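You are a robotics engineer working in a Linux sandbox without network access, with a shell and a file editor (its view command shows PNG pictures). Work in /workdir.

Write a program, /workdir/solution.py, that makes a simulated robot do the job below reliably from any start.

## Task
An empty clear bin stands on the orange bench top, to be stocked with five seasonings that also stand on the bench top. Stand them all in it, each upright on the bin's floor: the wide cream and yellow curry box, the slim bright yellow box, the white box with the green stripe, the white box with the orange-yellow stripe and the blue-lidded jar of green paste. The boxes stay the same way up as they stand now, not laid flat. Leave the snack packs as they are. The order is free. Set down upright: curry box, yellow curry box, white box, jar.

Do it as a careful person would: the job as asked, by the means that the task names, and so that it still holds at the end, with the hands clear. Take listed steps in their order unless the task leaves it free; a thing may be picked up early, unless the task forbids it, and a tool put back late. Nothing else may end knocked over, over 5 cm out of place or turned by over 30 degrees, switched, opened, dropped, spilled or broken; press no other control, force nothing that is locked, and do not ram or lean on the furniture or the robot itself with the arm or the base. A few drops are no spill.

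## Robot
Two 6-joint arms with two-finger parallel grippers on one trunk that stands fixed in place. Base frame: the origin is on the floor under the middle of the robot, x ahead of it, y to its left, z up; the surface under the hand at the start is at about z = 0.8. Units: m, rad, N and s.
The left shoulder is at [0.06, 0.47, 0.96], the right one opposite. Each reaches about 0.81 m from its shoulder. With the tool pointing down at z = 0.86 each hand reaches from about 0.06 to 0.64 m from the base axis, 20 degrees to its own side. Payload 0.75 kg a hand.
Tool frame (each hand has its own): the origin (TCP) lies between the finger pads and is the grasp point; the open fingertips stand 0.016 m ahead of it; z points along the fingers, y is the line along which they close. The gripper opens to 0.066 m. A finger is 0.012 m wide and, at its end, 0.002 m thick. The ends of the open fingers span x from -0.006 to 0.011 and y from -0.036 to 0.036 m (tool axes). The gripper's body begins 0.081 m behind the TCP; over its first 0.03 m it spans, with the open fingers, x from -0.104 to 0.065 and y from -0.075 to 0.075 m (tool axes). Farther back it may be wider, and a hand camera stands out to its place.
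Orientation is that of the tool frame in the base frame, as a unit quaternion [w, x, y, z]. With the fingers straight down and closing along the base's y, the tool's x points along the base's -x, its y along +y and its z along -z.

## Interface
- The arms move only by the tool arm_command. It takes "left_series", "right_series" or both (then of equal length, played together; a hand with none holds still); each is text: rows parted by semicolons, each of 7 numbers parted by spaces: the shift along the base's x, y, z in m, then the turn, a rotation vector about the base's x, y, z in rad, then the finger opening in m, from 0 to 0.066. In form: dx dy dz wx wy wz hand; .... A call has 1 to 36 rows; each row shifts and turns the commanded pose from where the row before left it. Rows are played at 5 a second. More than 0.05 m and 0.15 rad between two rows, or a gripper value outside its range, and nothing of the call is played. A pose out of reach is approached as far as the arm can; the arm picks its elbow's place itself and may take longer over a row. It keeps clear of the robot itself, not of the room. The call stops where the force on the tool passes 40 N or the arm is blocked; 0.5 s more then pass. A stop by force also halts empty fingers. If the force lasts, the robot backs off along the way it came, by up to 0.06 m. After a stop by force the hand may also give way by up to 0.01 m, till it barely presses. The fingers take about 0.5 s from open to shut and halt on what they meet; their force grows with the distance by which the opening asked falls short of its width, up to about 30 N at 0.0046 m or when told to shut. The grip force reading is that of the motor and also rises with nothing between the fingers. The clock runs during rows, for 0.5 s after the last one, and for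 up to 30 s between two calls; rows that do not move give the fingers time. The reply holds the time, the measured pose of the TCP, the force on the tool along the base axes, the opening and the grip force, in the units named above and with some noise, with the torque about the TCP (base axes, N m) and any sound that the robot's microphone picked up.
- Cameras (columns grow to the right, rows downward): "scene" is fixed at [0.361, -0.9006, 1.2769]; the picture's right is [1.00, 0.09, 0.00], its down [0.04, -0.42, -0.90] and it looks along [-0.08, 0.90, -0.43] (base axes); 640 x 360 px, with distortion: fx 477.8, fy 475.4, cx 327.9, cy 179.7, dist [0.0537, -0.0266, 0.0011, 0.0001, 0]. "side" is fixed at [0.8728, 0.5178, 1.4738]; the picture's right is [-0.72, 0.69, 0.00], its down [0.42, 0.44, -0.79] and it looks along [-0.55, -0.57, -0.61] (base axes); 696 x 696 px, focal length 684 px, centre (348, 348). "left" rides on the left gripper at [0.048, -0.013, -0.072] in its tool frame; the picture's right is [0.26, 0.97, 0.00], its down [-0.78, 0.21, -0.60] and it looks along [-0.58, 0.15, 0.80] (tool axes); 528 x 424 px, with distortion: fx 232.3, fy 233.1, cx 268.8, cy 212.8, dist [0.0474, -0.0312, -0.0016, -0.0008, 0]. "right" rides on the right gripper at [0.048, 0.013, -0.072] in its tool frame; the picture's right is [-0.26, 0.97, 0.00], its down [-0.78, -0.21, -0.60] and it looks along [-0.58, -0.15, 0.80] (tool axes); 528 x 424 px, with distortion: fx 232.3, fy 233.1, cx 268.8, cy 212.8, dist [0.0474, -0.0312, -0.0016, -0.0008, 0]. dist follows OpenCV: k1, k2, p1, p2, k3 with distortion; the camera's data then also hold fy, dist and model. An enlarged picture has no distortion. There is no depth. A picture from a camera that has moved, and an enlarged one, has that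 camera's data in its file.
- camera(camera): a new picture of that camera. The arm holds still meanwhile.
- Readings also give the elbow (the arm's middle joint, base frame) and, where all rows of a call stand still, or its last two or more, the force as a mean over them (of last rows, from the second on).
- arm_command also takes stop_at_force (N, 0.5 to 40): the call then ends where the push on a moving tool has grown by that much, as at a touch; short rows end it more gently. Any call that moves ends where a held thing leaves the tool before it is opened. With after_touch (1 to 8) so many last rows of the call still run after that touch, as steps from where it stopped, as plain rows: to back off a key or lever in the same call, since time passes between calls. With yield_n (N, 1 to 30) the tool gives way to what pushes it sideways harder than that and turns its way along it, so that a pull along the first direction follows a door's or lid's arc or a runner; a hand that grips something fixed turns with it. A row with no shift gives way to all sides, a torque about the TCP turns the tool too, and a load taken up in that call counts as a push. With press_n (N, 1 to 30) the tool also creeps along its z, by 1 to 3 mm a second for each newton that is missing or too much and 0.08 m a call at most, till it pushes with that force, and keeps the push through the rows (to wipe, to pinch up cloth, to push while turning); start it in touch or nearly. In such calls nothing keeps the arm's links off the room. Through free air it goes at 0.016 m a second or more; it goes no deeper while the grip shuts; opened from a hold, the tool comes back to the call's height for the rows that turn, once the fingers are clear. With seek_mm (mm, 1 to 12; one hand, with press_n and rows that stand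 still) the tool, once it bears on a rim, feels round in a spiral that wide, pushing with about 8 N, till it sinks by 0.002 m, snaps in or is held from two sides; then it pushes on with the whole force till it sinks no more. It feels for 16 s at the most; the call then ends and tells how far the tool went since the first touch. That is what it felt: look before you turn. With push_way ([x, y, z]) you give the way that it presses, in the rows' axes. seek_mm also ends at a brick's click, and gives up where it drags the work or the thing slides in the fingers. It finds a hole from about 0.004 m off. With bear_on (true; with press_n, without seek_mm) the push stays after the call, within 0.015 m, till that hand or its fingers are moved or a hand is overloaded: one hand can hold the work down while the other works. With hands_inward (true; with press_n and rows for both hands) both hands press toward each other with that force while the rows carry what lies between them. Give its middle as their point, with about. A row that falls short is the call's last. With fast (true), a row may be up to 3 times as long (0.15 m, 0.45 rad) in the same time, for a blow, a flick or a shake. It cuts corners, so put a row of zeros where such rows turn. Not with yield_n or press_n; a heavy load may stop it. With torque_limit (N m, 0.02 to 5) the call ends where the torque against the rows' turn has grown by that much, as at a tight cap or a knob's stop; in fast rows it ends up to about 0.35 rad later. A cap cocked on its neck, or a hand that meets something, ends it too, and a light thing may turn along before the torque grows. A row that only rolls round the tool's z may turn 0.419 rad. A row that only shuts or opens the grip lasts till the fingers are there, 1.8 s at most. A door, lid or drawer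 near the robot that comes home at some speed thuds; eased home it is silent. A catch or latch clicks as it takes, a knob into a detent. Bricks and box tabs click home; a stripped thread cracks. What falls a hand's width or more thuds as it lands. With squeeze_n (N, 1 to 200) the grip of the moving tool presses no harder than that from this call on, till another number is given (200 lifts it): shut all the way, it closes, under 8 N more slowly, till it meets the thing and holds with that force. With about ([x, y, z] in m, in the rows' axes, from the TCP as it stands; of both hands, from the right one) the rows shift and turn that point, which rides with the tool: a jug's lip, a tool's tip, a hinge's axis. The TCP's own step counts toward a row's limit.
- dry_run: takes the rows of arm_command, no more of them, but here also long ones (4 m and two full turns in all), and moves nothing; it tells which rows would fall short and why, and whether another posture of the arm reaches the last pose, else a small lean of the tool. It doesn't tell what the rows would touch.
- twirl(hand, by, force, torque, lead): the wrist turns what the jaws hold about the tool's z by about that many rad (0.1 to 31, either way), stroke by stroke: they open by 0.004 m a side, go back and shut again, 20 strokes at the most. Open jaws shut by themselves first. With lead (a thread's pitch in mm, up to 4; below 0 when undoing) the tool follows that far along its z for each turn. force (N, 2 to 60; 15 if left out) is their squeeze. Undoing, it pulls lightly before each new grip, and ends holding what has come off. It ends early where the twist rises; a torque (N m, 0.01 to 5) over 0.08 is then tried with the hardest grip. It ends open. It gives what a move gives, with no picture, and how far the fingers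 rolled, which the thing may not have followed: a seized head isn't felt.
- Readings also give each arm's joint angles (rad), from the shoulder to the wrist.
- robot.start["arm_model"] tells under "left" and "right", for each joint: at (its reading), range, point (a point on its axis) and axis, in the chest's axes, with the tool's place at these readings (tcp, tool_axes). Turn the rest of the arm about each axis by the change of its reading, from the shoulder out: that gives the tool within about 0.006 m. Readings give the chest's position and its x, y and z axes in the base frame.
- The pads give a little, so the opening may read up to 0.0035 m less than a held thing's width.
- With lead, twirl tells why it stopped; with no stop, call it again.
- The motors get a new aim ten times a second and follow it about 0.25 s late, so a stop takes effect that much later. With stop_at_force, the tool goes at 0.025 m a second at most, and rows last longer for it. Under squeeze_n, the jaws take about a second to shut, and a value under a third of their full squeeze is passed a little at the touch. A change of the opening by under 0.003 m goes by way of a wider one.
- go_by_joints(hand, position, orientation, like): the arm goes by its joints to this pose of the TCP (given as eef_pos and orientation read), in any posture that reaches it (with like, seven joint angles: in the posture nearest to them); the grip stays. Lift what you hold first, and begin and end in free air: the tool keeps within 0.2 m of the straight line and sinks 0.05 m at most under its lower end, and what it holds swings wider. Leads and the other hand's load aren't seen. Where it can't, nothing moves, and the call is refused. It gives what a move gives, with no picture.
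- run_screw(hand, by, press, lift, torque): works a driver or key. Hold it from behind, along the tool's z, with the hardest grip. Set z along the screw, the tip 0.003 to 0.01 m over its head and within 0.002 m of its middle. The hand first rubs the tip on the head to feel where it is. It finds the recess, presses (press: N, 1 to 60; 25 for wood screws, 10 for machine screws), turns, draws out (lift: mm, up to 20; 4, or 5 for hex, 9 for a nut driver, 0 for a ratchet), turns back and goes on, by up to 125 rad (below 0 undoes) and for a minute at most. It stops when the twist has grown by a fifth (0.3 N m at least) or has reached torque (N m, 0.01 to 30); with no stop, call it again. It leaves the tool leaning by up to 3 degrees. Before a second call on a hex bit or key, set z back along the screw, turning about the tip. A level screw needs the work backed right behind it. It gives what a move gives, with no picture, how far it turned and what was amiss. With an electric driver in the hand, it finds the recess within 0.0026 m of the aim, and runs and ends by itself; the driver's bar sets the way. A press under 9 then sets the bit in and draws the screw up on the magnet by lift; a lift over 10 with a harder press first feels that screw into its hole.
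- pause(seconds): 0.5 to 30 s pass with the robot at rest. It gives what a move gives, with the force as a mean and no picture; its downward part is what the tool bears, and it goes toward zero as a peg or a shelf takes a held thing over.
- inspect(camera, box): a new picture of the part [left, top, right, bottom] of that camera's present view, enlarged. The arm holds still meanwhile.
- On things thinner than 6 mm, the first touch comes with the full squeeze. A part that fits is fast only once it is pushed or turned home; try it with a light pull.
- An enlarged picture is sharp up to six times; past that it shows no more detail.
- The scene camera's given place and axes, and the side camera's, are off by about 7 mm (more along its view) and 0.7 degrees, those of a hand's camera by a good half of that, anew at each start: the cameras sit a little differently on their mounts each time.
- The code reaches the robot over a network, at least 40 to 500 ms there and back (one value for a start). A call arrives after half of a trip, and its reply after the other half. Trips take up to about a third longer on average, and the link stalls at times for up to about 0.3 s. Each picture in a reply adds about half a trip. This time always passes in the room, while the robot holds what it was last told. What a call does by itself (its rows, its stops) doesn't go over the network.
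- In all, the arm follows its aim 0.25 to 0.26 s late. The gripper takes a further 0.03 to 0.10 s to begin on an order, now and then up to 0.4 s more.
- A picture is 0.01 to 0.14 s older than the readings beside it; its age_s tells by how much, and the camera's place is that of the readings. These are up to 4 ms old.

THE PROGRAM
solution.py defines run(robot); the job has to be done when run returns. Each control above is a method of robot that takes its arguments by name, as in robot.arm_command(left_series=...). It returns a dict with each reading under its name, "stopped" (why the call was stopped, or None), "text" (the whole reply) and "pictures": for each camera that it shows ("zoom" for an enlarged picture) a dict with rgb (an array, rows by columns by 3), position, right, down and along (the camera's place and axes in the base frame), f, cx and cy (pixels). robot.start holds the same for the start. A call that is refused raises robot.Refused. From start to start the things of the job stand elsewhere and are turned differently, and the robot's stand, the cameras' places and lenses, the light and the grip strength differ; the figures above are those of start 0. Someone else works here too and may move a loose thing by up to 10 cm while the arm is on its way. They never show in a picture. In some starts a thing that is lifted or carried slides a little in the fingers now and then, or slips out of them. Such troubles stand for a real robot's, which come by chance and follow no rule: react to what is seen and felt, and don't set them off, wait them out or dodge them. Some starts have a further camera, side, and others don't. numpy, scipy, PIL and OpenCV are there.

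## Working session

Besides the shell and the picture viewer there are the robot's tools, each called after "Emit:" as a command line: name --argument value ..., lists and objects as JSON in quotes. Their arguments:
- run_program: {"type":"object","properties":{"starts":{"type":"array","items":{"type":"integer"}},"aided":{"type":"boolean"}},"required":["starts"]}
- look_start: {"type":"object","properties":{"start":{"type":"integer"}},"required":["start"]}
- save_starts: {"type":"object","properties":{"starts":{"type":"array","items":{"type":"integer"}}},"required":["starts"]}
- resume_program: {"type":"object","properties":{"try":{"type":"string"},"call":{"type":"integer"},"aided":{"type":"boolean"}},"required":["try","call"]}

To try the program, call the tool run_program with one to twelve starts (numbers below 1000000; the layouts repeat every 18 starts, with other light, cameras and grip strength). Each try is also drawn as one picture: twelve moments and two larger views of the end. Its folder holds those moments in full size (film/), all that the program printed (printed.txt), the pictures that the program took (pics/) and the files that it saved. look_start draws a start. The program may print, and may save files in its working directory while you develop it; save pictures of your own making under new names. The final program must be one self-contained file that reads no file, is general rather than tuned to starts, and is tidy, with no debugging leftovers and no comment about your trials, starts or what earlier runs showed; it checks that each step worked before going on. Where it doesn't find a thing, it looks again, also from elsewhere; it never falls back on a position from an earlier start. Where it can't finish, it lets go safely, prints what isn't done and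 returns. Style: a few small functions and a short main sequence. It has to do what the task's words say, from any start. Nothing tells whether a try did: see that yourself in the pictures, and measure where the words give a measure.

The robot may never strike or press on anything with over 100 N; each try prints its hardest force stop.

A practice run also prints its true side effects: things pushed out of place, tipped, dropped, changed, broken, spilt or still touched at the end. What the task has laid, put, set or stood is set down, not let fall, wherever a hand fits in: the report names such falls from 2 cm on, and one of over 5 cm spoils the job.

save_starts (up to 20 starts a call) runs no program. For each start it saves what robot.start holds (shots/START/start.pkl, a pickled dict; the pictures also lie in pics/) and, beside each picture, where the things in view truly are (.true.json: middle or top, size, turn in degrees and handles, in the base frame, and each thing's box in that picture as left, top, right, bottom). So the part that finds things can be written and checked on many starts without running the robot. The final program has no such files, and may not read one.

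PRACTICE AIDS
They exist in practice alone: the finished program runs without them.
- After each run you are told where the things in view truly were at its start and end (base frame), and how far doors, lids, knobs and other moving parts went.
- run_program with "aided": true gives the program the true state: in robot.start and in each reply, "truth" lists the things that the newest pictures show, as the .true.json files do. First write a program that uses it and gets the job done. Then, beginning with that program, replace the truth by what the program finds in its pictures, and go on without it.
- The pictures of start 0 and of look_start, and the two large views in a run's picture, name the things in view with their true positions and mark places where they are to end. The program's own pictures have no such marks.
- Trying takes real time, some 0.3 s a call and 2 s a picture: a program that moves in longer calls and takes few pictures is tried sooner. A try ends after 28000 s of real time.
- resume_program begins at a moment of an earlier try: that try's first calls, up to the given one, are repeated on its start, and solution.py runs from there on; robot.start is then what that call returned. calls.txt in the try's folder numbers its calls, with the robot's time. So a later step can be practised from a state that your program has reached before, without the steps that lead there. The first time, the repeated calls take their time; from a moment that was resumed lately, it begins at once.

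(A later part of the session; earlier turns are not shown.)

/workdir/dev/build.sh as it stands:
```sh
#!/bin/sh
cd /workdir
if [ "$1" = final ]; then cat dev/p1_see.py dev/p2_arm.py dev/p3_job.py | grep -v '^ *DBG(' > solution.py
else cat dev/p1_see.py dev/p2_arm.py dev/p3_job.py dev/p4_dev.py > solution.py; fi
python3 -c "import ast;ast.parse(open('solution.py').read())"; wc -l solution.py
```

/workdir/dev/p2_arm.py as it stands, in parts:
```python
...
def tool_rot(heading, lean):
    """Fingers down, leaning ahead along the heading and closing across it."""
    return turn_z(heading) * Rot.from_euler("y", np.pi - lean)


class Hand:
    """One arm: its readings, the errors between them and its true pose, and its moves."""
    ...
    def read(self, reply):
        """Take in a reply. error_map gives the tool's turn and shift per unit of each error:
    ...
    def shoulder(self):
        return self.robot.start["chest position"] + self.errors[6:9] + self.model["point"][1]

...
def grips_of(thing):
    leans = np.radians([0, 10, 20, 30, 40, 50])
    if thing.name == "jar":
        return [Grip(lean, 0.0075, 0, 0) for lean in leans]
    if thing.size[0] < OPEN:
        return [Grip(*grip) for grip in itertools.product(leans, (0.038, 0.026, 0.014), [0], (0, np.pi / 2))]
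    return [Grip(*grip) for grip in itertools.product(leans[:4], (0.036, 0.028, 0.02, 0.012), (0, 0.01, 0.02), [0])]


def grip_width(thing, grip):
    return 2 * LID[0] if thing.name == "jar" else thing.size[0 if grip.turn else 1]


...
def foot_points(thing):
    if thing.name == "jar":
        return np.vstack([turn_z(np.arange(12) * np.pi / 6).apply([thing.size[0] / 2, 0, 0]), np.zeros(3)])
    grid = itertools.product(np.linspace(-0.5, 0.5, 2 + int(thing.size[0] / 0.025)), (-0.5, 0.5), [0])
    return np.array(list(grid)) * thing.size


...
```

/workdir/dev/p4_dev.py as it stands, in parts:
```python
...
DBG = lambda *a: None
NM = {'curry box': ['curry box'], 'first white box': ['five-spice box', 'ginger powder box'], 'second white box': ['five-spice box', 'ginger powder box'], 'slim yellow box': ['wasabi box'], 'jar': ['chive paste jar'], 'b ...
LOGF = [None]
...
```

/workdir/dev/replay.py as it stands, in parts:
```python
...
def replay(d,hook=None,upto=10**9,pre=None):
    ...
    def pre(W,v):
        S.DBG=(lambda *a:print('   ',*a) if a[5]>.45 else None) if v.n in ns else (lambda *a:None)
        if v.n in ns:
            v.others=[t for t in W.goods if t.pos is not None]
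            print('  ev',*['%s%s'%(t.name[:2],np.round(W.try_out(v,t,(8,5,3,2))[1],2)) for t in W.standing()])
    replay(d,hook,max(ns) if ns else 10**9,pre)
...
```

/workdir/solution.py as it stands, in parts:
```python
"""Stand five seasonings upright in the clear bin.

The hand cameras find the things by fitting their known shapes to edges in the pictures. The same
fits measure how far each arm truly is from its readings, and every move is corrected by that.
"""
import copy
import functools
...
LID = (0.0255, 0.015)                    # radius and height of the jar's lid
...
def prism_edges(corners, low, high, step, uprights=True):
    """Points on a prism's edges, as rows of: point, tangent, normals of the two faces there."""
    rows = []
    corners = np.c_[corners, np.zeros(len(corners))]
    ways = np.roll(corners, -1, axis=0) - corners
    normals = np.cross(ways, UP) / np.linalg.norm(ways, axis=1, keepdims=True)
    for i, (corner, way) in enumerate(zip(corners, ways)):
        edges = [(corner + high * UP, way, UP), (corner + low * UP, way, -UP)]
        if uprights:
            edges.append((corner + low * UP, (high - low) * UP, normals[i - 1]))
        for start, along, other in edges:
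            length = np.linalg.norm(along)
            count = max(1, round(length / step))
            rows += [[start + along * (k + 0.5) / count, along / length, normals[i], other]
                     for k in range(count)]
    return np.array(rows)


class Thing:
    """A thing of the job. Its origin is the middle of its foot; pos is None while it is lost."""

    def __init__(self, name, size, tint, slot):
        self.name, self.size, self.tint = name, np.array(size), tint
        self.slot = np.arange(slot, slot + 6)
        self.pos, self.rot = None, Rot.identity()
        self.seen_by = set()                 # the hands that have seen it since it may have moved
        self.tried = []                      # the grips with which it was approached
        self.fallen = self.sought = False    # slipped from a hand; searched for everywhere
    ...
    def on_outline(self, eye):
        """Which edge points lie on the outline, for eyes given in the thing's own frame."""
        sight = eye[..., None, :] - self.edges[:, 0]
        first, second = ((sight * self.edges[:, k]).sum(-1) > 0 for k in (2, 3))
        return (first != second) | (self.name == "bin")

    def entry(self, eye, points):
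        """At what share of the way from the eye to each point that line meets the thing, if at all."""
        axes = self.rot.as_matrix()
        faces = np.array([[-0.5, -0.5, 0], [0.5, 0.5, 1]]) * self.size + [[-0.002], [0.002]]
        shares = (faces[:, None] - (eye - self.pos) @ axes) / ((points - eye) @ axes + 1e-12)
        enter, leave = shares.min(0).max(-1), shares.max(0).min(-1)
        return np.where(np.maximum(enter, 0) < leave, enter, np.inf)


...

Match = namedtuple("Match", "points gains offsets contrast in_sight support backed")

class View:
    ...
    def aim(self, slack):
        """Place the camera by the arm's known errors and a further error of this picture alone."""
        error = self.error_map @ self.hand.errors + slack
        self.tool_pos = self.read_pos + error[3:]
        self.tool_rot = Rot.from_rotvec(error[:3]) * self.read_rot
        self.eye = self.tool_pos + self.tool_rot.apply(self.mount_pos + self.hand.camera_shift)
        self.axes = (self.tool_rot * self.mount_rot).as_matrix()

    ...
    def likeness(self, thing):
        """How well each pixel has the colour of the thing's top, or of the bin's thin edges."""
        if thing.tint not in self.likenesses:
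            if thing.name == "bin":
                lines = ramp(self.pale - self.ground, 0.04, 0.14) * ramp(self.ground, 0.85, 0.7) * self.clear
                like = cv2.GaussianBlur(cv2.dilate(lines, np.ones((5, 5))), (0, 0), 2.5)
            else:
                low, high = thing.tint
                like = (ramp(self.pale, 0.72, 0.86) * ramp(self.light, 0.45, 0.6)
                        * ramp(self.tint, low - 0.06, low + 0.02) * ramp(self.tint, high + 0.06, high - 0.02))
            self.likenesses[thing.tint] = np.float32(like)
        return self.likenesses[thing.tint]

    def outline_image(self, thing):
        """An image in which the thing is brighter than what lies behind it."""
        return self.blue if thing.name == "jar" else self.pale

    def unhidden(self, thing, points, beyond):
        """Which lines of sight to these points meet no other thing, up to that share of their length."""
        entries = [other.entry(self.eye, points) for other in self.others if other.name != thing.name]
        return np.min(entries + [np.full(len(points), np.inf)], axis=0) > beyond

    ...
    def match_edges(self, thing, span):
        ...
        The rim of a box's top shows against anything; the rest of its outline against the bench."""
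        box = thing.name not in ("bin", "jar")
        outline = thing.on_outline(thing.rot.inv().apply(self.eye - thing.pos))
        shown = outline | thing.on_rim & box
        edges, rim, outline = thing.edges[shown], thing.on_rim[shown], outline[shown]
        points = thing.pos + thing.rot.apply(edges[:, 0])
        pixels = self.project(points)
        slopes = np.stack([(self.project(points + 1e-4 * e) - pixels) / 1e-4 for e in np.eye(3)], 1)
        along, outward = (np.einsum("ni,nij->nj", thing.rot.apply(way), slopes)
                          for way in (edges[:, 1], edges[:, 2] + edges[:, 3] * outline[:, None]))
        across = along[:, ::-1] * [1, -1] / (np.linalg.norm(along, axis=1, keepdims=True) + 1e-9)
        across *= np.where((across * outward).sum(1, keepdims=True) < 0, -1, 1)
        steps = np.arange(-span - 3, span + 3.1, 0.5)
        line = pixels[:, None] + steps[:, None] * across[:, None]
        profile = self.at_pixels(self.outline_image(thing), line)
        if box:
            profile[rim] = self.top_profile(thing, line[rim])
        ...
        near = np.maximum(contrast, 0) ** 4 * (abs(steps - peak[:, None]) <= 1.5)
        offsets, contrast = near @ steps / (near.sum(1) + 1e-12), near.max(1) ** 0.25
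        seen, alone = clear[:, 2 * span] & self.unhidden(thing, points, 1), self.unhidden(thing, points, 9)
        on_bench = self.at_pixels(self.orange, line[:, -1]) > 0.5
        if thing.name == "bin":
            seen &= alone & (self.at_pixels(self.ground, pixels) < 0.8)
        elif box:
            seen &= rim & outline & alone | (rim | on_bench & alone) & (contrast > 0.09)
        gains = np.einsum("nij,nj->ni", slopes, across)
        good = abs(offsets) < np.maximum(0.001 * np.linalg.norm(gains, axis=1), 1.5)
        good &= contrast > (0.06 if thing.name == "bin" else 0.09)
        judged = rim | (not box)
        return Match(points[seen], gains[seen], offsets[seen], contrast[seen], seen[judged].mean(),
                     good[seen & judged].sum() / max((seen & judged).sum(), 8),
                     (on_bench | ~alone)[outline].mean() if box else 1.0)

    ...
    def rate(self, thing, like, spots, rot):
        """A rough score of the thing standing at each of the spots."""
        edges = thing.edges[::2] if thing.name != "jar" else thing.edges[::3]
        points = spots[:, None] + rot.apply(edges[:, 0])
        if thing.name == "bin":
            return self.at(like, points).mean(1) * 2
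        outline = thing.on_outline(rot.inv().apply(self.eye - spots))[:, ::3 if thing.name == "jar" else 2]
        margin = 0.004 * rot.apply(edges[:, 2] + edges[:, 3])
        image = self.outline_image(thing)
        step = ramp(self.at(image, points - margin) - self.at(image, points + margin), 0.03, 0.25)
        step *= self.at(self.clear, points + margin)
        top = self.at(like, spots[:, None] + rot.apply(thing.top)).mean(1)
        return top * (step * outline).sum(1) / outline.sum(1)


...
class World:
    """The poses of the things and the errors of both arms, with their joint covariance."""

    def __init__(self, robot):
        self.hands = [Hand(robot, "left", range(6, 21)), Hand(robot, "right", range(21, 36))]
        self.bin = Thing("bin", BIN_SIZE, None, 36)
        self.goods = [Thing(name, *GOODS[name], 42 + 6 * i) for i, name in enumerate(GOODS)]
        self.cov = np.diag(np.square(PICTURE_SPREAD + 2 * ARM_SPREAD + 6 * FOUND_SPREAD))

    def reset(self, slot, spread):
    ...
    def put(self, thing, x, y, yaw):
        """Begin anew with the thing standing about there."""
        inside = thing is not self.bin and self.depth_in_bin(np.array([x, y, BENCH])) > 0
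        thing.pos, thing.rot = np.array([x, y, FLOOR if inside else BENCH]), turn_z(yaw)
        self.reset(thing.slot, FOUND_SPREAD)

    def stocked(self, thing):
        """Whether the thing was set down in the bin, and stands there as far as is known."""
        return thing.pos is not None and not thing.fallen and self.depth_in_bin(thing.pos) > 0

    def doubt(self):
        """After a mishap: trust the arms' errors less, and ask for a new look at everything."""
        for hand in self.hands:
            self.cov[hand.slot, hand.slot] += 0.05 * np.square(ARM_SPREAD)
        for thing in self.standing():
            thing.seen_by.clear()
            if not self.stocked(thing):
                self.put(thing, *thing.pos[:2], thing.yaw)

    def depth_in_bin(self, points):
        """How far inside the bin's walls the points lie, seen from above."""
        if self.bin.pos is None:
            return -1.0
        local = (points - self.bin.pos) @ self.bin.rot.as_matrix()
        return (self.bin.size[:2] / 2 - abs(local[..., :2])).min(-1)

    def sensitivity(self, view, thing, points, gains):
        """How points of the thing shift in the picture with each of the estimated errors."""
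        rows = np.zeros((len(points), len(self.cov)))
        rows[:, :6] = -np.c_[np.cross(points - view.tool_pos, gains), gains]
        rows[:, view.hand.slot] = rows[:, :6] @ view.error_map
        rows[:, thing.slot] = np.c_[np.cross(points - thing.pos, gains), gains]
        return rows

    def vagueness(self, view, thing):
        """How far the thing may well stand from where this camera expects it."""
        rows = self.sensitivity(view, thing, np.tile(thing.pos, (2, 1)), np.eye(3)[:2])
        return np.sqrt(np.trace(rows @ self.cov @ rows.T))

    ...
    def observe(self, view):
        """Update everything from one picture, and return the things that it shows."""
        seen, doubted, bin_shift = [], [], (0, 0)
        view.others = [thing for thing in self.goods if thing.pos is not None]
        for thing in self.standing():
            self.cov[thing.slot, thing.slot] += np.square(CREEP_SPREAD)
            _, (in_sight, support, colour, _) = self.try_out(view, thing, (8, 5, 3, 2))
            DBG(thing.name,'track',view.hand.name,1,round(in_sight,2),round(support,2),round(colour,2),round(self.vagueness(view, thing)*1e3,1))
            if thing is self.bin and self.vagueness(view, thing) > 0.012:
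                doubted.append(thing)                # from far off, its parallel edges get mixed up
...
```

View /workdir/dev/m.png

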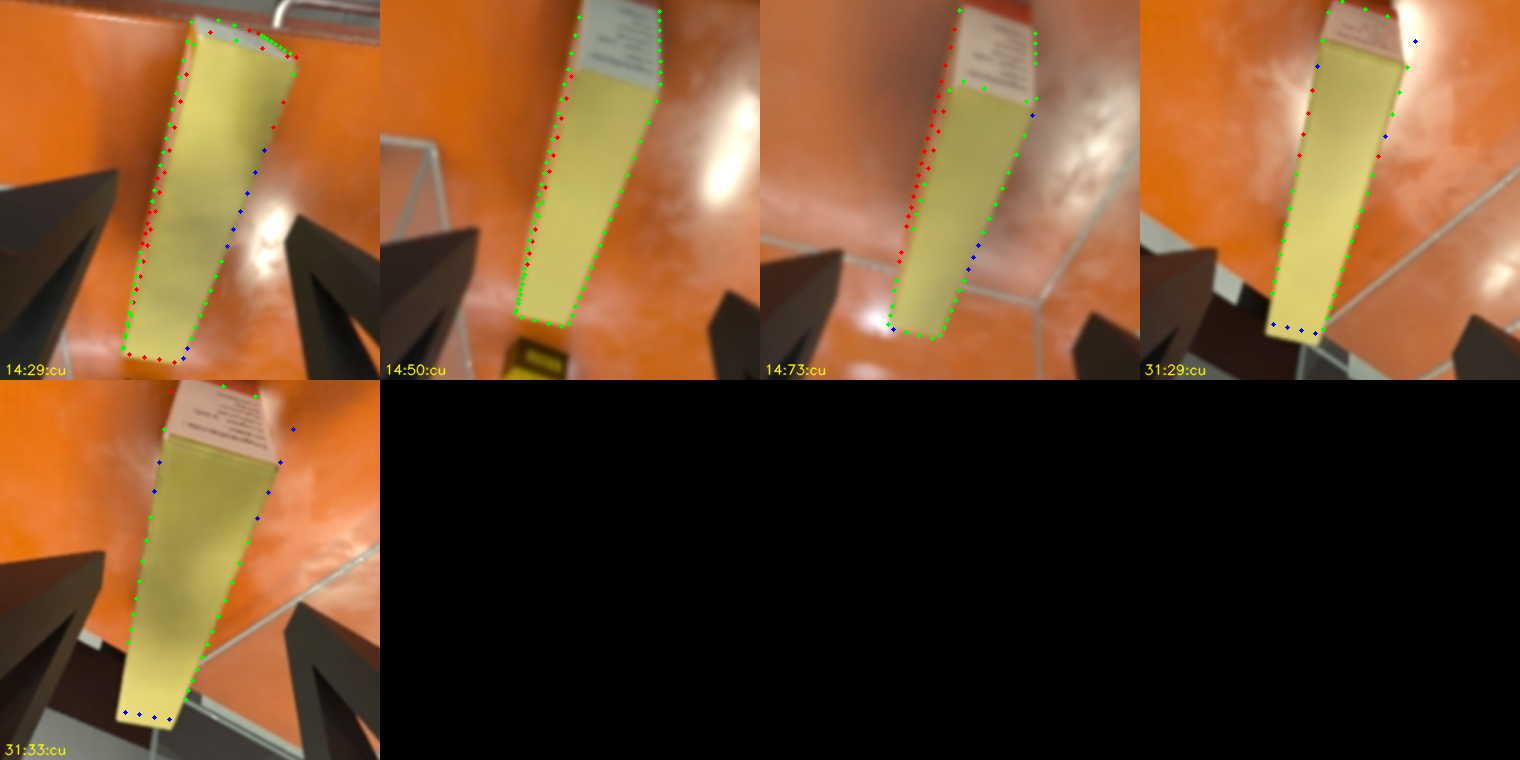

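```bash
cd /workdir; python3 dev/replay.py 011_start31 > /tmp/before.txt; cp dev/p1_see.py /tmp/p1_before.py; cat > dev/p1_see.py <<'E'
"""Stand five seasonings upright in the clear bin.

The hand cameras find the things by fitting their known shapes to edges in the pictures. The same
fits measure how far each arm truly is from its readings, and every move is corrected by that.
The things go in one at a time, the low boxes first, each to a spot that leaves the others room.
"""
import copy
import functools
import itertools
from collections import namedtuple

import cv2
import numpy as np
from scipy.spatial.transform import Rotation as Rot

BENCH = 0.8                              # height of the bench top
WORK_AREA = ((0.14, 0.72), (-0.62, 0.60))
BIN_SIZE = (0.238, 0.275, 0.1)           # between the middles of the walls, and up to the rim
FLOOR = BENCH + 0.004                    # height of the bin's floor
LID_RADIUS, LID_HEIGHT = 0.0255, 0.015
GOODS = {                                # length, thickness, height; blue/green ratio of the top
    "curry box": ((0.125, 0.027, 0.072), (0.44, 0.74)),
    "first white box": ((0.105, 0.030, 0.070), (0.78, 1.15)),
    "second white box": ((0.105, 0.030, 0.070), (0.78, 1.15)),
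    "slim yellow box": ((0.045, 0.030, 0.115), (0.0, 0.48)),
    "jar": ((0.062, 0.062, 0.122), (1.25, 9.0)),
}
OPEN = 0.066
UP = np.array([0.0, 0.0, 1.0])

# Spreads of what is estimated, each as turns (rad) and then shifts (m).
ARM_SPREAD = [0.02] * 3 + [0.05] * 3 + [0.005] * 3 + [0.008] * 3 + [0.001] * 3
PICTURE_SPREAD = [0.003] * 3 + [0.001] * 3
FOUND_SPREAD = [0.004, 0.004, 0.15, 0.04, 0.04, 0.001]
CREEP_SPREAD = [0.0, 0.0, 0.02, 0.0007, 0.0007, 0.0]
WIDE_FIT, SHORT_FIT = (8, 6, 4, 3, 2, 2), (8, 5, 3, 2)     # pixels searched in each round of a fit


def turn_z(angle):
    return Rot.from_rotvec(np.multiply.outer(angle, UP))


def ramp(value, low, high):
    return np.clip((value - low) / (high - low), 0, 1)


def circle(radius, count):
    return turn_z(np.arange(count) * 2 * np.pi / count).apply([radius, 0, 0])


# ---------------------------------------------------------------- shapes

def prism_edges(corners, low, high, step, uprights=True):
    """Points on a prism's edges, as rows of: point, tangent, normals of the two faces there."""
    rows = []
    ways = np.roll(corners, -1, axis=0) - corners
    normals = np.cross(ways, UP) / np.linalg.norm(ways, axis=1, keepdims=True)
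    for i, (corner, way) in enumerate(zip(corners, ways)):
        edges = [(corner + high * UP, way, UP), (corner + low * UP, way, -UP)]
        if uprights:
            edges.append((corner + low * UP, (high - low) * UP, normals[i - 1]))
        for start, along, other in edges:
            length = np.linalg.norm(along)
            count = max(1, round(length / step))
            rows += [[start + along * (k + 0.5) / count, along / length, normals[i], other]
                     for k in range(count)]
    return np.array(rows)


class Thing:
    """A thing of the job. Its origin is the middle of its foot; pos is None while it is lost."""

    def __init__(self, name, size, tint, slot):
        self.name, self.size, self.tint = name, np.array(size), tint
        self.kind = name.split()[-1]         # box, jar or bin
        self.slot = np.arange(slot, slot + 6)
        self.pos, self.rot = None, Rot.identity()
        self.seen_by = set()                 # the hands that have seen it since it may have moved
        self.tried = []                      # the grips with which it was approached
        self.fallen = False                  # slipped from a hand, and not set down since
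        self.sought = False                  # looked for from everywhere since it was lost
        if self.kind == "jar":
            self.edges = prism_edges(circle(LID_RADIUS, 28), size[2] - LID_HEIGHT, size[2], 0.01, False)
        else:
            corners = np.array([[1, -1, 0], [1, 1, 0], [-1, 1, 0], [-1, -1, 0]]) * self.size / 2
            foot, step = (FLOOR - BENCH, 0.014) if self.kind == "bin" else (0, 0.007)
            self.edges = prism_edges(corners, foot, size[2], step)
        self.on_rim = self.edges[:, 3, 2] > 0.5
        rim = self.edges[self.on_rim][::2]
        self.top = np.vstack([rim[:, 0] - 0.005 * rim[:, 2], [size[2] * UP]])

    @property
    def yaw(self):
        return self.rot.as_euler("ZYX")[0]

    def lose(self):
        self.pos, self.sought = None, False

    def on_outline(self, eye):
        """Which edge points lie on the outline, for eyes given in the thing's own frame."""
        sight = eye[..., None, :] - self.edges[:, 0]
        first, second = ((sight * self.edges[:, k]).sum(-1) > 0 for k in (2, 3))
        return (first != second) | (self.kind == "bin")

    def entry(self, eye, points):
        """At what share of the way from the eye to each point that line meets the thing, if at all."""
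        axes = self.rot.as_matrix()
        faces = np.array([[-0.5, -0.5, 0], [0.5, 0.5, 1]]) * self.size + [[-0.002], [0.002]]
        shares = (faces[:, None] - (eye - self.pos) @ axes) / ((points - eye) @ axes + 1e-12)
        enter, leave = shares.min(0).max(-1), shares.max(0).min(-1)
        return np.where(np.maximum(enter, 0) < leave, enter, np.inf)


# ---------------------------------------------------------------- pictures

# Edge points in sight, their pixels per metre, and the distance to and contrast of the edge found.
Match = namedtuple("Match", "points gains offsets contrast in_sight support backed")
# Shares: of the rim in sight, of that on edges, of the top in its colour, of the outline on the bench.
Evidence = namedtuple("Evidence", "in_sight support colour backed")


class View:
    """One picture of a hand's camera, with colour ratios that do not depend on shade."""

    def __init__(self, hand, picture):
        self.hand, self.error_map = hand, hand.error_map
        self.read_pos, self.read_rot = hand.read_pos, hand.read_rot
        axes = Rot.from_matrix(np.array([picture[k] for k in ("right", "down", "along")]).T)
        self.mount_rot = self.read_rot.inv() * axes
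        self.mount_pos = self.read_rot.inv().apply(picture["position"] - self.read_pos)
        self.focal = np.array([picture["f"], picture.get("fy", picture["f"])])
        self.centre = np.array([picture["cx"], picture["cy"]])
        self.aim(np.zeros(6))
        lens = np.vstack([np.c_[np.diag(self.focal), self.centre], UP])
        rgb = cv2.undistort(picture["rgb"], lens, np.array(picture.get("dist", np.zeros(5)), float))
        self.rgb = rgb = cv2.GaussianBlur(rgb.astype(np.float32), (0, 0), 0.7) + 5
        self.red, green, blue = cv2.split(rgb)
        self.pale = np.clip(green / self.red, 0.35, 1.05)      # about 0.45 on the orange bench
        self.ground = cv2.morphologyEx(self.pale, cv2.MORPH_OPEN, np.ones((9, 9)))
        self.blue, self.tint = 2 * blue / rgb.sum(2), blue / green
        self.orange = ramp(self.pale, 0.8, 0.7) * ramp(self.red, 70, 90)
        self.light = rgb.max(2) / np.average(self.red + 1, weights=self.orange + 1e-6)
        self.clear = 1 - cv2.dilate(np.float32(self.light < 0.36), np.ones((5, 5)))    # not a finger
        self.likenesses, self.others = {}, []

    def aim(self, slack):
        """Place the camera by the arm's known errors and a further error of this picture alone."""
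        error = self.error_map @ self.hand.errors + slack
        self.tool_pos = self.read_pos + error[3:]
        self.tool_rot = Rot.from_rotvec(error[:3]) * self.read_rot
        self.eye = self.tool_pos + self.tool_rot.apply(self.mount_pos + self.hand.camera_shift)
        self.axes = (self.tool_rot * self.mount_rot).as_matrix()

    def project(self, points):
        local = (points - self.eye) @ self.axes
        return local[..., :2] / np.maximum(local[..., 2:], 0.005) * self.focal + self.centre

    def at(self, image, points):
        return sample(image, self.project(points))

    def likeness(self, thing):
        """How well each pixel has the colour of the thing's top, or of the bin's thin edges."""
        if thing.tint not in self.likenesses:
            if thing.kind == "bin":
                lines = ramp(self.pale - self.ground, 0.04, 0.14) * ramp(self.ground, 0.85, 0.7)
                like = cv2.GaussianBlur(cv2.dilate(lines * self.clear, np.ones((5, 5))), (0, 0), 2.5)
            else:
                low, high = thing.tint
                like = ramp(self.pale, 0.72, 0.86) * ramp(self.light, 0.45, 0.6)
                like *= ramp(self.tint, low - 0.06, low + 0.02) * ramp(self.tint, high + 0.06, high - 0.02)
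            self.likenesses[thing.tint] = np.float32(like)
        return self.likenesses[thing.tint]

    def outline_image(self, thing):
        """An image in which the thing is brighter than what lies behind it."""
        return self.blue if thing.kind == "jar" else self.pale

    def unhidden(self, thing, points, beyond):
        """Which lines of sight to these points meet no other thing, up to that share of their length."""
        entries = [other.entry(self.eye, points) for other in self.others if other.name != thing.name]
        return np.min(entries + [np.full(len(points), np.inf)], axis=0) > beyond

    def across_edges(self, points, tangents, outward):
        """The picture's outward direction across each edge, and its pixels per metre of shift."""
        pixels = self.project(points)
        slopes = np.stack([(self.project(points + 1e-4 * e) - pixels) / 1e-4 for e in np.eye(3)], 1)
        along, outward = (np.einsum("ni,nij->nj", way, slopes) for way in (tangents, outward))
        across = along[:, ::-1] * [1, -1] / (np.linalg.norm(along, axis=1, keepdims=True) + 1e-9)
        across *= np.where((across * outward).sum(1, keepdims=True) < 0, -1, 1)
        return across, np.einsum("nij,nj->ni", slopes, across)

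    def edge_contrast(self, thing, lines, rim):
        """Along lines of half pixels, less six at each end: how much each looks like the thing's edge.
        The rim of a box's top shows against anything, the rest of its outline against the bench."""
        profile = sample(self.outline_image(thing), lines)
        if thing.kind == "bin":
            return 1.5 * (profile[:, 6:-6] - np.maximum(profile[:, :-12], profile[:, 12:]))
        if thing.kind == "box":
            top = thing.pos + thing.rot.apply(thing.top)
            weights = self.at(self.likeness(thing), top) * self.unhidden(thing, top, 1) + 1e-6
            colour = np.average(self.at(self.rgb, top), 0, weights) + 1
            unlike = np.linalg.norm(sample(self.rgb, lines[rim]) - colour, axis=-1)
            profile[rim] = -unlike / np.linalg.norm(colour)
        return profile[:, 3:-9] - profile[:, 9:-3]

    def match_edges(self, thing, span):
        """Look for the thing's edges in the picture, up to span pixels from where they are expected."""
        box = thing.kind == "box"
        outline = thing.on_outline(thing.rot.inv().apply(self.eye - thing.pos))
        shown = outline | thing.on_rim & box
        edges, rim, outline = thing.edges[shown] @ thing.rot.as_matrix().T, thing.on_rim[shown], outline[shown]
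        points = thing.pos + edges[:, 0]
        across, gains = self.across_edges(points, edges[:, 1], edges[:, 2] + edges[:, 3] * outline[:, None])
        steps = np.arange(-span - 3, span + 3.1, 0.5)
        lines = self.project(points)[:, None] + steps[:, None] * across[:, None]
        clear = sample(self.clear, lines[:, 6:-6]) > 0.9
        offsets, contrast = find_peaks(self.edge_contrast(thing, lines, rim) * clear, steps[6:-6])
        seen, alone = clear[:, 2 * span] & self.unhidden(thing, points, 1), self.unhidden(thing, points, 9)
        on_bench = sample(self.orange, lines[:, -1]) > 0.5
        if thing.kind == "bin":
            seen &= alone & (self.at(self.ground, points) < 0.8)
        elif box:
            seen &= rim & outline & alone | (rim | on_bench & alone) & (contrast > 0.09)
        good = abs(offsets) < np.maximum(0.001 * np.linalg.norm(gains, axis=1), 1.5)
        good &= contrast > (0.06 if thing.kind == "bin" else 0.09)
        judged = rim | (not box)
        support = good[seen & judged].sum() / max((seen & judged).sum(), 8)
        return Match(points[seen], gains[seen], offsets[seen], contrast[seen], seen[judged].mean(), support,
                     (on_bench | ~alone)[outline].mean() if box else 1.0)

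    def evidence(self, thing):
        match, colour = self.match_edges(thing, 3), 1.0
        if thing.kind != "bin":
            top = thing.pos + thing.rot.apply(thing.top)
            clear = self.at(self.clear, top) * self.unhidden(thing, top, 1)
            colour = self.at(self.likeness(thing), top) @ clear / max(clear.sum(), 3)
        return Evidence(match.in_sight, match.support, colour, match.backed)

    def likely_spots(self, thing):
        """Spots on the bench that are worth rating; near the thing's last place, if it has one."""
        step = 0.012 if thing.kind == "bin" else 0.005
        spots = np.stack(np.meshgrid(*(np.arange(*r, step) for r in WORK_AREA), BENCH), -1).reshape(-1, 3)
        keep = np.linalg.norm(spots - self.eye, axis=1) < 0.003 * self.focal[0]
        if thing.pos is not None:
            keep &= np.linalg.norm(spots - thing.pos, axis=1) < 0.14
        if thing.kind == "bin":
            keep &= (abs(spots[:, 1]) < 0.35) & (abs(spots[:, 0] - 0.42) < 0.22)
        else:
            keep &= self.at(cv2.blur(self.likeness(thing), (3, 3)), spots + thing.size[2] * UP) > 0.6
            keep &= self.at(self.orange, spots[:, None] + circle(0.045, 12)).mean(1) > 0.2
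        return spots[keep]

    def rate(self, thing, spots, rot):
        """A rough score of the thing standing at each of the spots."""
        some = slice(None, None, 3 if thing.kind == "jar" else 2)
        edges, like = thing.edges[some], self.likeness(thing)
        points = spots[:, None] + rot.apply(edges[:, 0])
        if thing.kind == "bin":
            return self.at(like, points).mean(1) * 2
        outline = thing.on_outline(rot.inv().apply(self.eye - spots))[:, some]
        margin, image = 0.004 * rot.apply(edges[:, 2] + edges[:, 3]), self.outline_image(thing)
        step = ramp(self.at(image, points - margin) - self.at(image, points + margin), 0.03, 0.25)
        step *= self.at(self.clear, points + margin)
        top = self.at(like, spots[:, None] + rot.apply(thing.top)).mean(1)
        return top * (step * outline).sum(1) / outline.sum(1)

    def guesses(self, thing, count):
        """The best few upright poses for the thing, as rows of x, y and yaw."""
        spots, found = self.likely_spots(thing), []
        if not len(spots):
            return found
        yaws = np.linspace(0, np.pi, {"bin": 45, "box": 24, "jar": 1}[thing.kind], endpoint=False)
        scores = np.array([self.rate(thing, spots, turn_z(yaw)) for yaw in yaws])
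        while len(found) < count and scores.max() > 0.2:
            turn, spot = np.unravel_index(scores.argmax(), scores.shape)
            found.append([*spots[spot, :2], yaws[turn]])
            scores[np.ix_(abs(np.sin(yaws - yaws[turn])) < 0.4,
                          np.linalg.norm(spots - spots[spot], axis=1) < 0.025)] = 0
        return found


def sample(image, pixels):
    grid = pixels.reshape(len(pixels), -1, 2).astype(np.float32)
    return cv2.remap(image, grid, None, cv2.INTER_LINEAR).reshape(pixels.shape[:-1] + image.shape[2:])


def find_peaks(rows, steps):
    """The place and the height of each row's peak, with those near the middle preferred."""
    peak = steps[(rows * np.exp(-0.5 * (steps / steps[-1]) ** 2)).argmax(1)]
    near = np.maximum(rows, 0) ** 4 * (abs(steps - peak[:, None]) <= 1.5)
    return near @ steps / (near.sum(1) + 1e-12), near.max(1) ** 0.25


def find_camera_shift(views):
    """How far the camera sits off its mount, from where the open fingertips show; zero if unclear."""
    red = np.max([view.red for view in views], axis=0)
    view, between_tips, rays = views[0], np.array([0.007, 0, 0.014]), []
    for side in (-1, 1):
        tip = view.tool_pos + view.tool_rot.apply(between_tips + [0, side * 0.0335, 0])
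        corner = view.project(tip).astype(int) - 35
        patch = cv2.resize(red[corner[1]:, corner[0]:][:70, :70], None, fx=4, fy=4)
        dark = patch < 0.7 * np.percentile(patch, 3) + 0.3 * np.percentile(patch, 90)
        _, labels, stats, _ = cv2.connectedComponentsWithStats(dark.astype(np.uint8))
        if len(stats) < 2:
            return np.zeros(3)
        pixels = np.argwhere(labels == 1 + stats[1:, cv2.CC_STAT_AREA].argmax())[:, ::-1]
        reach = pixels @ [-side, -1]
        pixel = corner + (pixels[reach >= reach.max() - 2].mean(0) + 0.5) / 4 - 0.5
        rays.append(view.mount_rot.apply([*(pixel - view.centre) / view.focal, 1]))
    depths, misfit = np.linalg.lstsq(np.c_[-rays[0], rays[1]], [0, 0.067, 0], rcond=None)[:2]
    shift = between_tips - view.mount_pos - depths @ rays / 2
    return shift if np.linalg.norm(shift) < 0.014 and misfit[0] < 0.003 ** 2 else np.zeros(3)


# ---------------------------------------------------------------- what is known

class World:
    """The poses of the things and the errors of both arms, with their joint covariance."""

    def __init__(self, robot):
        self.robot = robot
        self.hands = [Hand(robot, "left", range(6, 21)), Hand(robot, "right", range(21, 36))]
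        self.bin = Thing("bin", BIN_SIZE, None, 36)
        self.goods = [Thing(name, *GOODS[name], 42 + 6 * i) for i, name in enumerate(GOODS)]
        self.things = self.goods + [self.bin]
        self.cov = np.diag(np.square(PICTURE_SPREAD + 2 * ARM_SPREAD + 6 * FOUND_SPREAD))

    def standing(self):
        held = [hand.held for hand in self.hands]
        return [thing for thing in self.things if thing.pos is not None and thing not in held]

    def stocked(self, thing):
        """Whether the thing was set down in the bin, and stands there as far as is known."""
        return thing in self.standing() and not thing.fallen and self.depth_in_bin(thing.pos) > 0

    def depth_in_bin(self, points):
        """How far inside the bin's walls the points lie, seen from above."""
        if self.bin.pos is None:
            return -1.0
        local = (points - self.bin.pos) @ self.bin.rot.as_matrix()
        return (self.bin.size[:2] / 2 - abs(local[..., :2])).min(-1)

    def reset(self, slot, spread):
        self.cov[slot] = self.cov[:, slot] = 0
        self.cov[slot, slot] = np.square(spread)

    def put(self, thing, x, y, yaw):
        """Begin anew with the thing standing about there."""
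        inside = thing.kind != "bin" and self.depth_in_bin(np.array([x, y, BENCH])) > 0
        thing.pos, thing.rot = np.array([x, y, FLOOR if inside else BENCH]), turn_z(yaw)
        self.reset(thing.slot, FOUND_SPREAD)

    def doubt(self):
        """After a mishap: trust the arms' errors less, and ask for a new look at everything."""
        for hand in self.hands:
            self.cov[hand.slot, hand.slot] += 0.05 * np.square(ARM_SPREAD)
        for thing in self.standing():
            thing.seen_by.clear()
            if not self.stocked(thing):
                self.put(thing, *thing.pos[:2], thing.yaw)

    def sensitivity(self, view, thing, points, gains):
        """How points of the thing shift in the picture with each of the estimated errors."""
        rows = np.zeros((len(points), len(self.cov)))
        rows[:, :6] = -np.c_[np.cross(points - view.tool_pos, gains), gains]
        rows[:, view.hand.slot] = rows[:, :6] @ view.error_map
        rows[:, thing.slot] = np.c_[np.cross(points - thing.pos, gains), gains]
        return rows

    def vagueness(self, view, thing):
        """How far the thing may well stand from where this camera expects it."""
        rows = self.sensitivity(view, thing, np.tile(thing.pos, (2, 1)), np.eye(3)[:2])
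        return np.sqrt(np.trace(rows @ self.cov @ rows.T))

    def refine(self, view, things, span, state):
        """One robust least-squares round: the changes that put the things' edges on the picture's."""
        matches = [view.match_edges(thing, span) for thing in things]
        rows = np.vstack([self.sensitivity(view, t, m.points, m.gains) for t, m in zip(things, matches)])
        wanted = np.concatenate([match.offsets for match in matches]) + rows @ state
        weights = ramp(np.concatenate([match.contrast for match in matches]), 0.06, 0.2)
        for tolerance in span * np.array([1, 0.6, 0.4, 0.4]):
            trust = weights / (1 + ((wanted - rows @ state) / tolerance) ** 2) ** 2
            cov = np.linalg.solve(np.eye(len(state)) + self.cov @ (rows.T * trust) @ rows, self.cov)
            state = cov @ (rows.T @ (trust * wanted))
        return state, (cov + cov.T) / 2

    def fit(self, view, things, spans, keep=True, bin_shift=(0, 0)):
        """Move the camera and these things till they match the picture; with keep, all else follows."""
        self.reset(np.arange(6), PICTURE_SPREAD)
        hand, errors, state = view.hand, view.hand.errors, np.zeros(len(self.cov))
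        poses = {thing: (thing.pos, thing.rot) for thing in things + self.standing()}

        def apply(changed):
            hand.errors = errors + state[hand.slot]
            view.aim(state[:6])
            for thing in changed:
                thing.pos = poses[thing][0] + state[thing.slot[3:]]
                thing.rot = Rot.from_rotvec(state[thing.slot[:3]]) * poses[thing][1]

        state[self.bin.slot[3:5]] = bin_shift
        apply(things)
        for span in spans:
            state, cov = self.refine(view, things, span, state)
            apply(things)
        hand.errors = errors
        if keep:
            self.cov = cov
            for other in self.hands:
                other.errors = other.errors + state[other.slot]
            apply(poses)

    def try_out(self, view, thing, spans):
        """The evidence for the thing after a fit of its own that changes nothing."""
        trial = copy.copy(thing)
        self.fit(view, [trial], spans, keep=False)
        evidence = view.evidence(trial)
        view.aim(np.zeros(6))
        return evidence

    def track(self, view):
        """The things that show where they are expected, and those that should but do not."""
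        seen, doubted = [], []
        for thing in self.standing():
            self.cov[thing.slot, thing.slot] += np.square(CREEP_SPREAD)
            in_sight, support, colour, _ = self.try_out(view, thing, SHORT_FIT)
            DBG(thing.name,'track',view.hand.name,1,round(in_sight,2),round(support,2),round(colour,2),round(self.vagueness(view, thing)*1e3,1))
            if thing.kind == "bin" and self.vagueness(view, thing) > 0.012:
                doubted.append(thing)            # its parallel edges could be mixed up
            elif in_sight > 0.35 and support > (0.7 if thing.kind == "bin" else 0.6) and colour > 0.7:
                seen.append(thing)
            elif in_sight > 0.35 and np.linalg.norm(thing.pos - view.eye) < 0.002 * view.focal[0]:
                doubted.append(thing)
        return seen, doubted

    def search(self, view, thing):
        """The rough pose at which the picture clearly shows the thing, apart from the others; or None."""
        least_sight, best_score = (0.5, 0.34) if thing.kind == "bin" else (0.7, 0.68)
        taken = [(other.pos, 0.03 + self.vagueness(view, other)) for other in view.others]
        best, cov = None, self.cov
        for guess in view.guesses(thing, 5):
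            trial, self.cov = copy.copy(thing), cov.copy()
            self.put(trial, *guess)
            if thing.kind == "bin" or all(np.linalg.norm(trial.pos - pos) > room for pos, room in taken):
                in_sight, support, colour, backed = self.try_out(view, trial, WIDE_FIT)
                DBG(thing.name,np.round(guess,3),1,1,round(in_sight,2),round(support,2),round(colour,2),round(backed,2))
                score = support ** 2 * in_sight ** 0.5
                if in_sight > least_sight and colour > 0.9 and backed > 0.65 and score > best_score:
                    best, best_score = guess, score
        self.cov = cov
        return best

    def observe(self, view):
        """Update everything from one picture, and return the things that it shows."""
        view.others, bin_shift = [thing for thing in self.goods if thing.pos is not None], (0, 0)
        seen, doubted = self.track(view)
        view.others = [thing for thing in view.others if thing not in doubted]
        for thing in doubted + [thing for thing in self.things if thing.pos is None]:
            guess = self.search(view, thing)
            if guess is None:
                continue
            if (thing.kind == "bin" and thing in doubted
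                    and np.hypot(*guess[:2] - thing.pos[:2]) < 3 * self.vagueness(view, thing)):
                bin_shift = guess[:2] - thing.pos[:2]        # it has not moved: the arm is off
            else:
                self.put(thing, *guess)
            seen.append(thing)
            if thing.kind != "bin":
                view.others.append(thing)
        if seen:
            self.fit(view, seen, WIDE_FIT, bin_shift=bin_shift)
        for thing in seen:
            thing.seen_by.add(view.hand)
        self.drop_doubles()
        return [thing for thing in seen if thing.pos is not None]

    def drop_doubles(self):
        """Where two things seem to stand in one place, one of them has yet to be found."""
        for pair in itertools.combinations(self.goods, 2):
            if set(pair) <= set(self.standing()) and np.linalg.norm(pair[0].pos - pair[1].pos) < 0.025:
                min(pair, key=self.stocked).lose()
E
python3 - <<'E'
s=open('/workdir/dev/p2_arm.py').read()
s=s.replace('2 * LID[0]','2 * LID_RADIUS').replace('thing.name == "jar"','thing.kind == "jar"')
s=s.replace('np.vstack([turn_z(np.arange(12) * np.pi / 6).apply([thing.size[0] / 2, 0, 0]), np.zeros(3)])','np.vstack([circle(thing.size[0] / 2, 12), np.zeros(3)])')
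open('/workdir/dev/p2_arm.py','w').write(s)
s=open('/workdir/dev/replay.py').read()
s=s.replace("np.round(W.try_out(v,t,(8,5,3,2))[1],2)","np.round(W.try_out(v,t,(8,5,3,2)),2)")
open('/workdir/dev/replay.py','w').write(s)
E
dev/build.sh; python3 dev/replay.py 011_start31 > /tmp/after.txt; diff /tmp/before.txt /tmp/after.txt | head -30; wc -l /tmp/after.txt
```

```text
1093 solution.py
9,10c9,10
< 33 l cu(1,0,0,1)
< 56 l cu(-20,-4,0,0)
---
> 33 l cu(1,0,0,1) fi(1,-2,0,0)
> 56 l cu(-19,-4,0,1)
12,26c12,26
< 68 r cu(-7,2,1,0) fi(-1,-1,1,0) se(1,2,0,0) sl(1,5,0,2) ja(-2,6,0)
< 72 r cu(-6,2,1,0) fi(-1,-2,1,0) se(1,2,0,0)
< 94 r cu(-4,1,0,0) fi(-3,0,1,0) sl(0,5,0,2) ja(-2,6,0)
< 98 r fi(-3,1,1,0) se(-2,2,0,-1)
< 100 r cu(-3,2,0,0) fi(-2,2,1,0) se(-2,1,0,-1) sl(1,5,0,3) ja(-2,5,0) bi(-2,1,0,0)
< 105 r se(-2,1,0,-1) sl(0,5,0,2)
< 109 r se(-3,1,0,0)
< 129 r cu(-3,4,0,0) fi(-3,3,1,1) se(-4,3,0,0) bi(-2,2,0,0)
< 137 l cu(-3,2,0,0) fi(-2,2,0,1) se(-3,0,0,1) sl(-3,5,0,2) bi(-3,2,0,0)
< 141 l sl(-1,3,0,1) ja(-4,5,0)
< 144 l sl(-2,3,1,0)
< 167 l fi(-2,1,0,1) se(-3,0,0,1) sl(-3,-2,0,1)
< 170 l cu(-3,1,0,0) fi(-1,1,0,1) se(-2,-1,0,1) sl(-3,-2,0,0)
< 175 r cu(-3,1,0,0) fi(-2,1,0,1) se(-3,0,0,1) sl(-3,0,1,0) ja(-5,4,0) bi(-2,0,0,0)
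< 180 l cu(-3,1,0,0) fi(-2,1,0,1) se(-3,-1,0,1) sl(-3,0,1,1) bi(-2,1,-1,0)
---
> 68 r cu(-7,1,1,0) fi(0,-2,1,0) se(2,1,0,0) sl(0,4,0,2) ja(-2,5,0)
> 72 r cu(-7,1,1,0) fi(-1,-2,1,0) se(1,2,0,0)
> 94 r cu(-5,0,0,0) fi(-4,0,1,0) sl(0,4,0,2) ja(-2,4,0)
> 98 r fi(-3,0,1,0) se(-2,1,0,-1)
> 100 r cu(-3,1,0,0) fi(-2,1,1,0) se(-2,1,0,-1) sl(0,4,0,3) ja(-2,4,0) bi(-2,0,0,0)
> 105 r se(-2,1,0,-1) sl(-1,4,0,3)
> 109 r se(-2,1,0,0)
30 /tmp/after.txt
```

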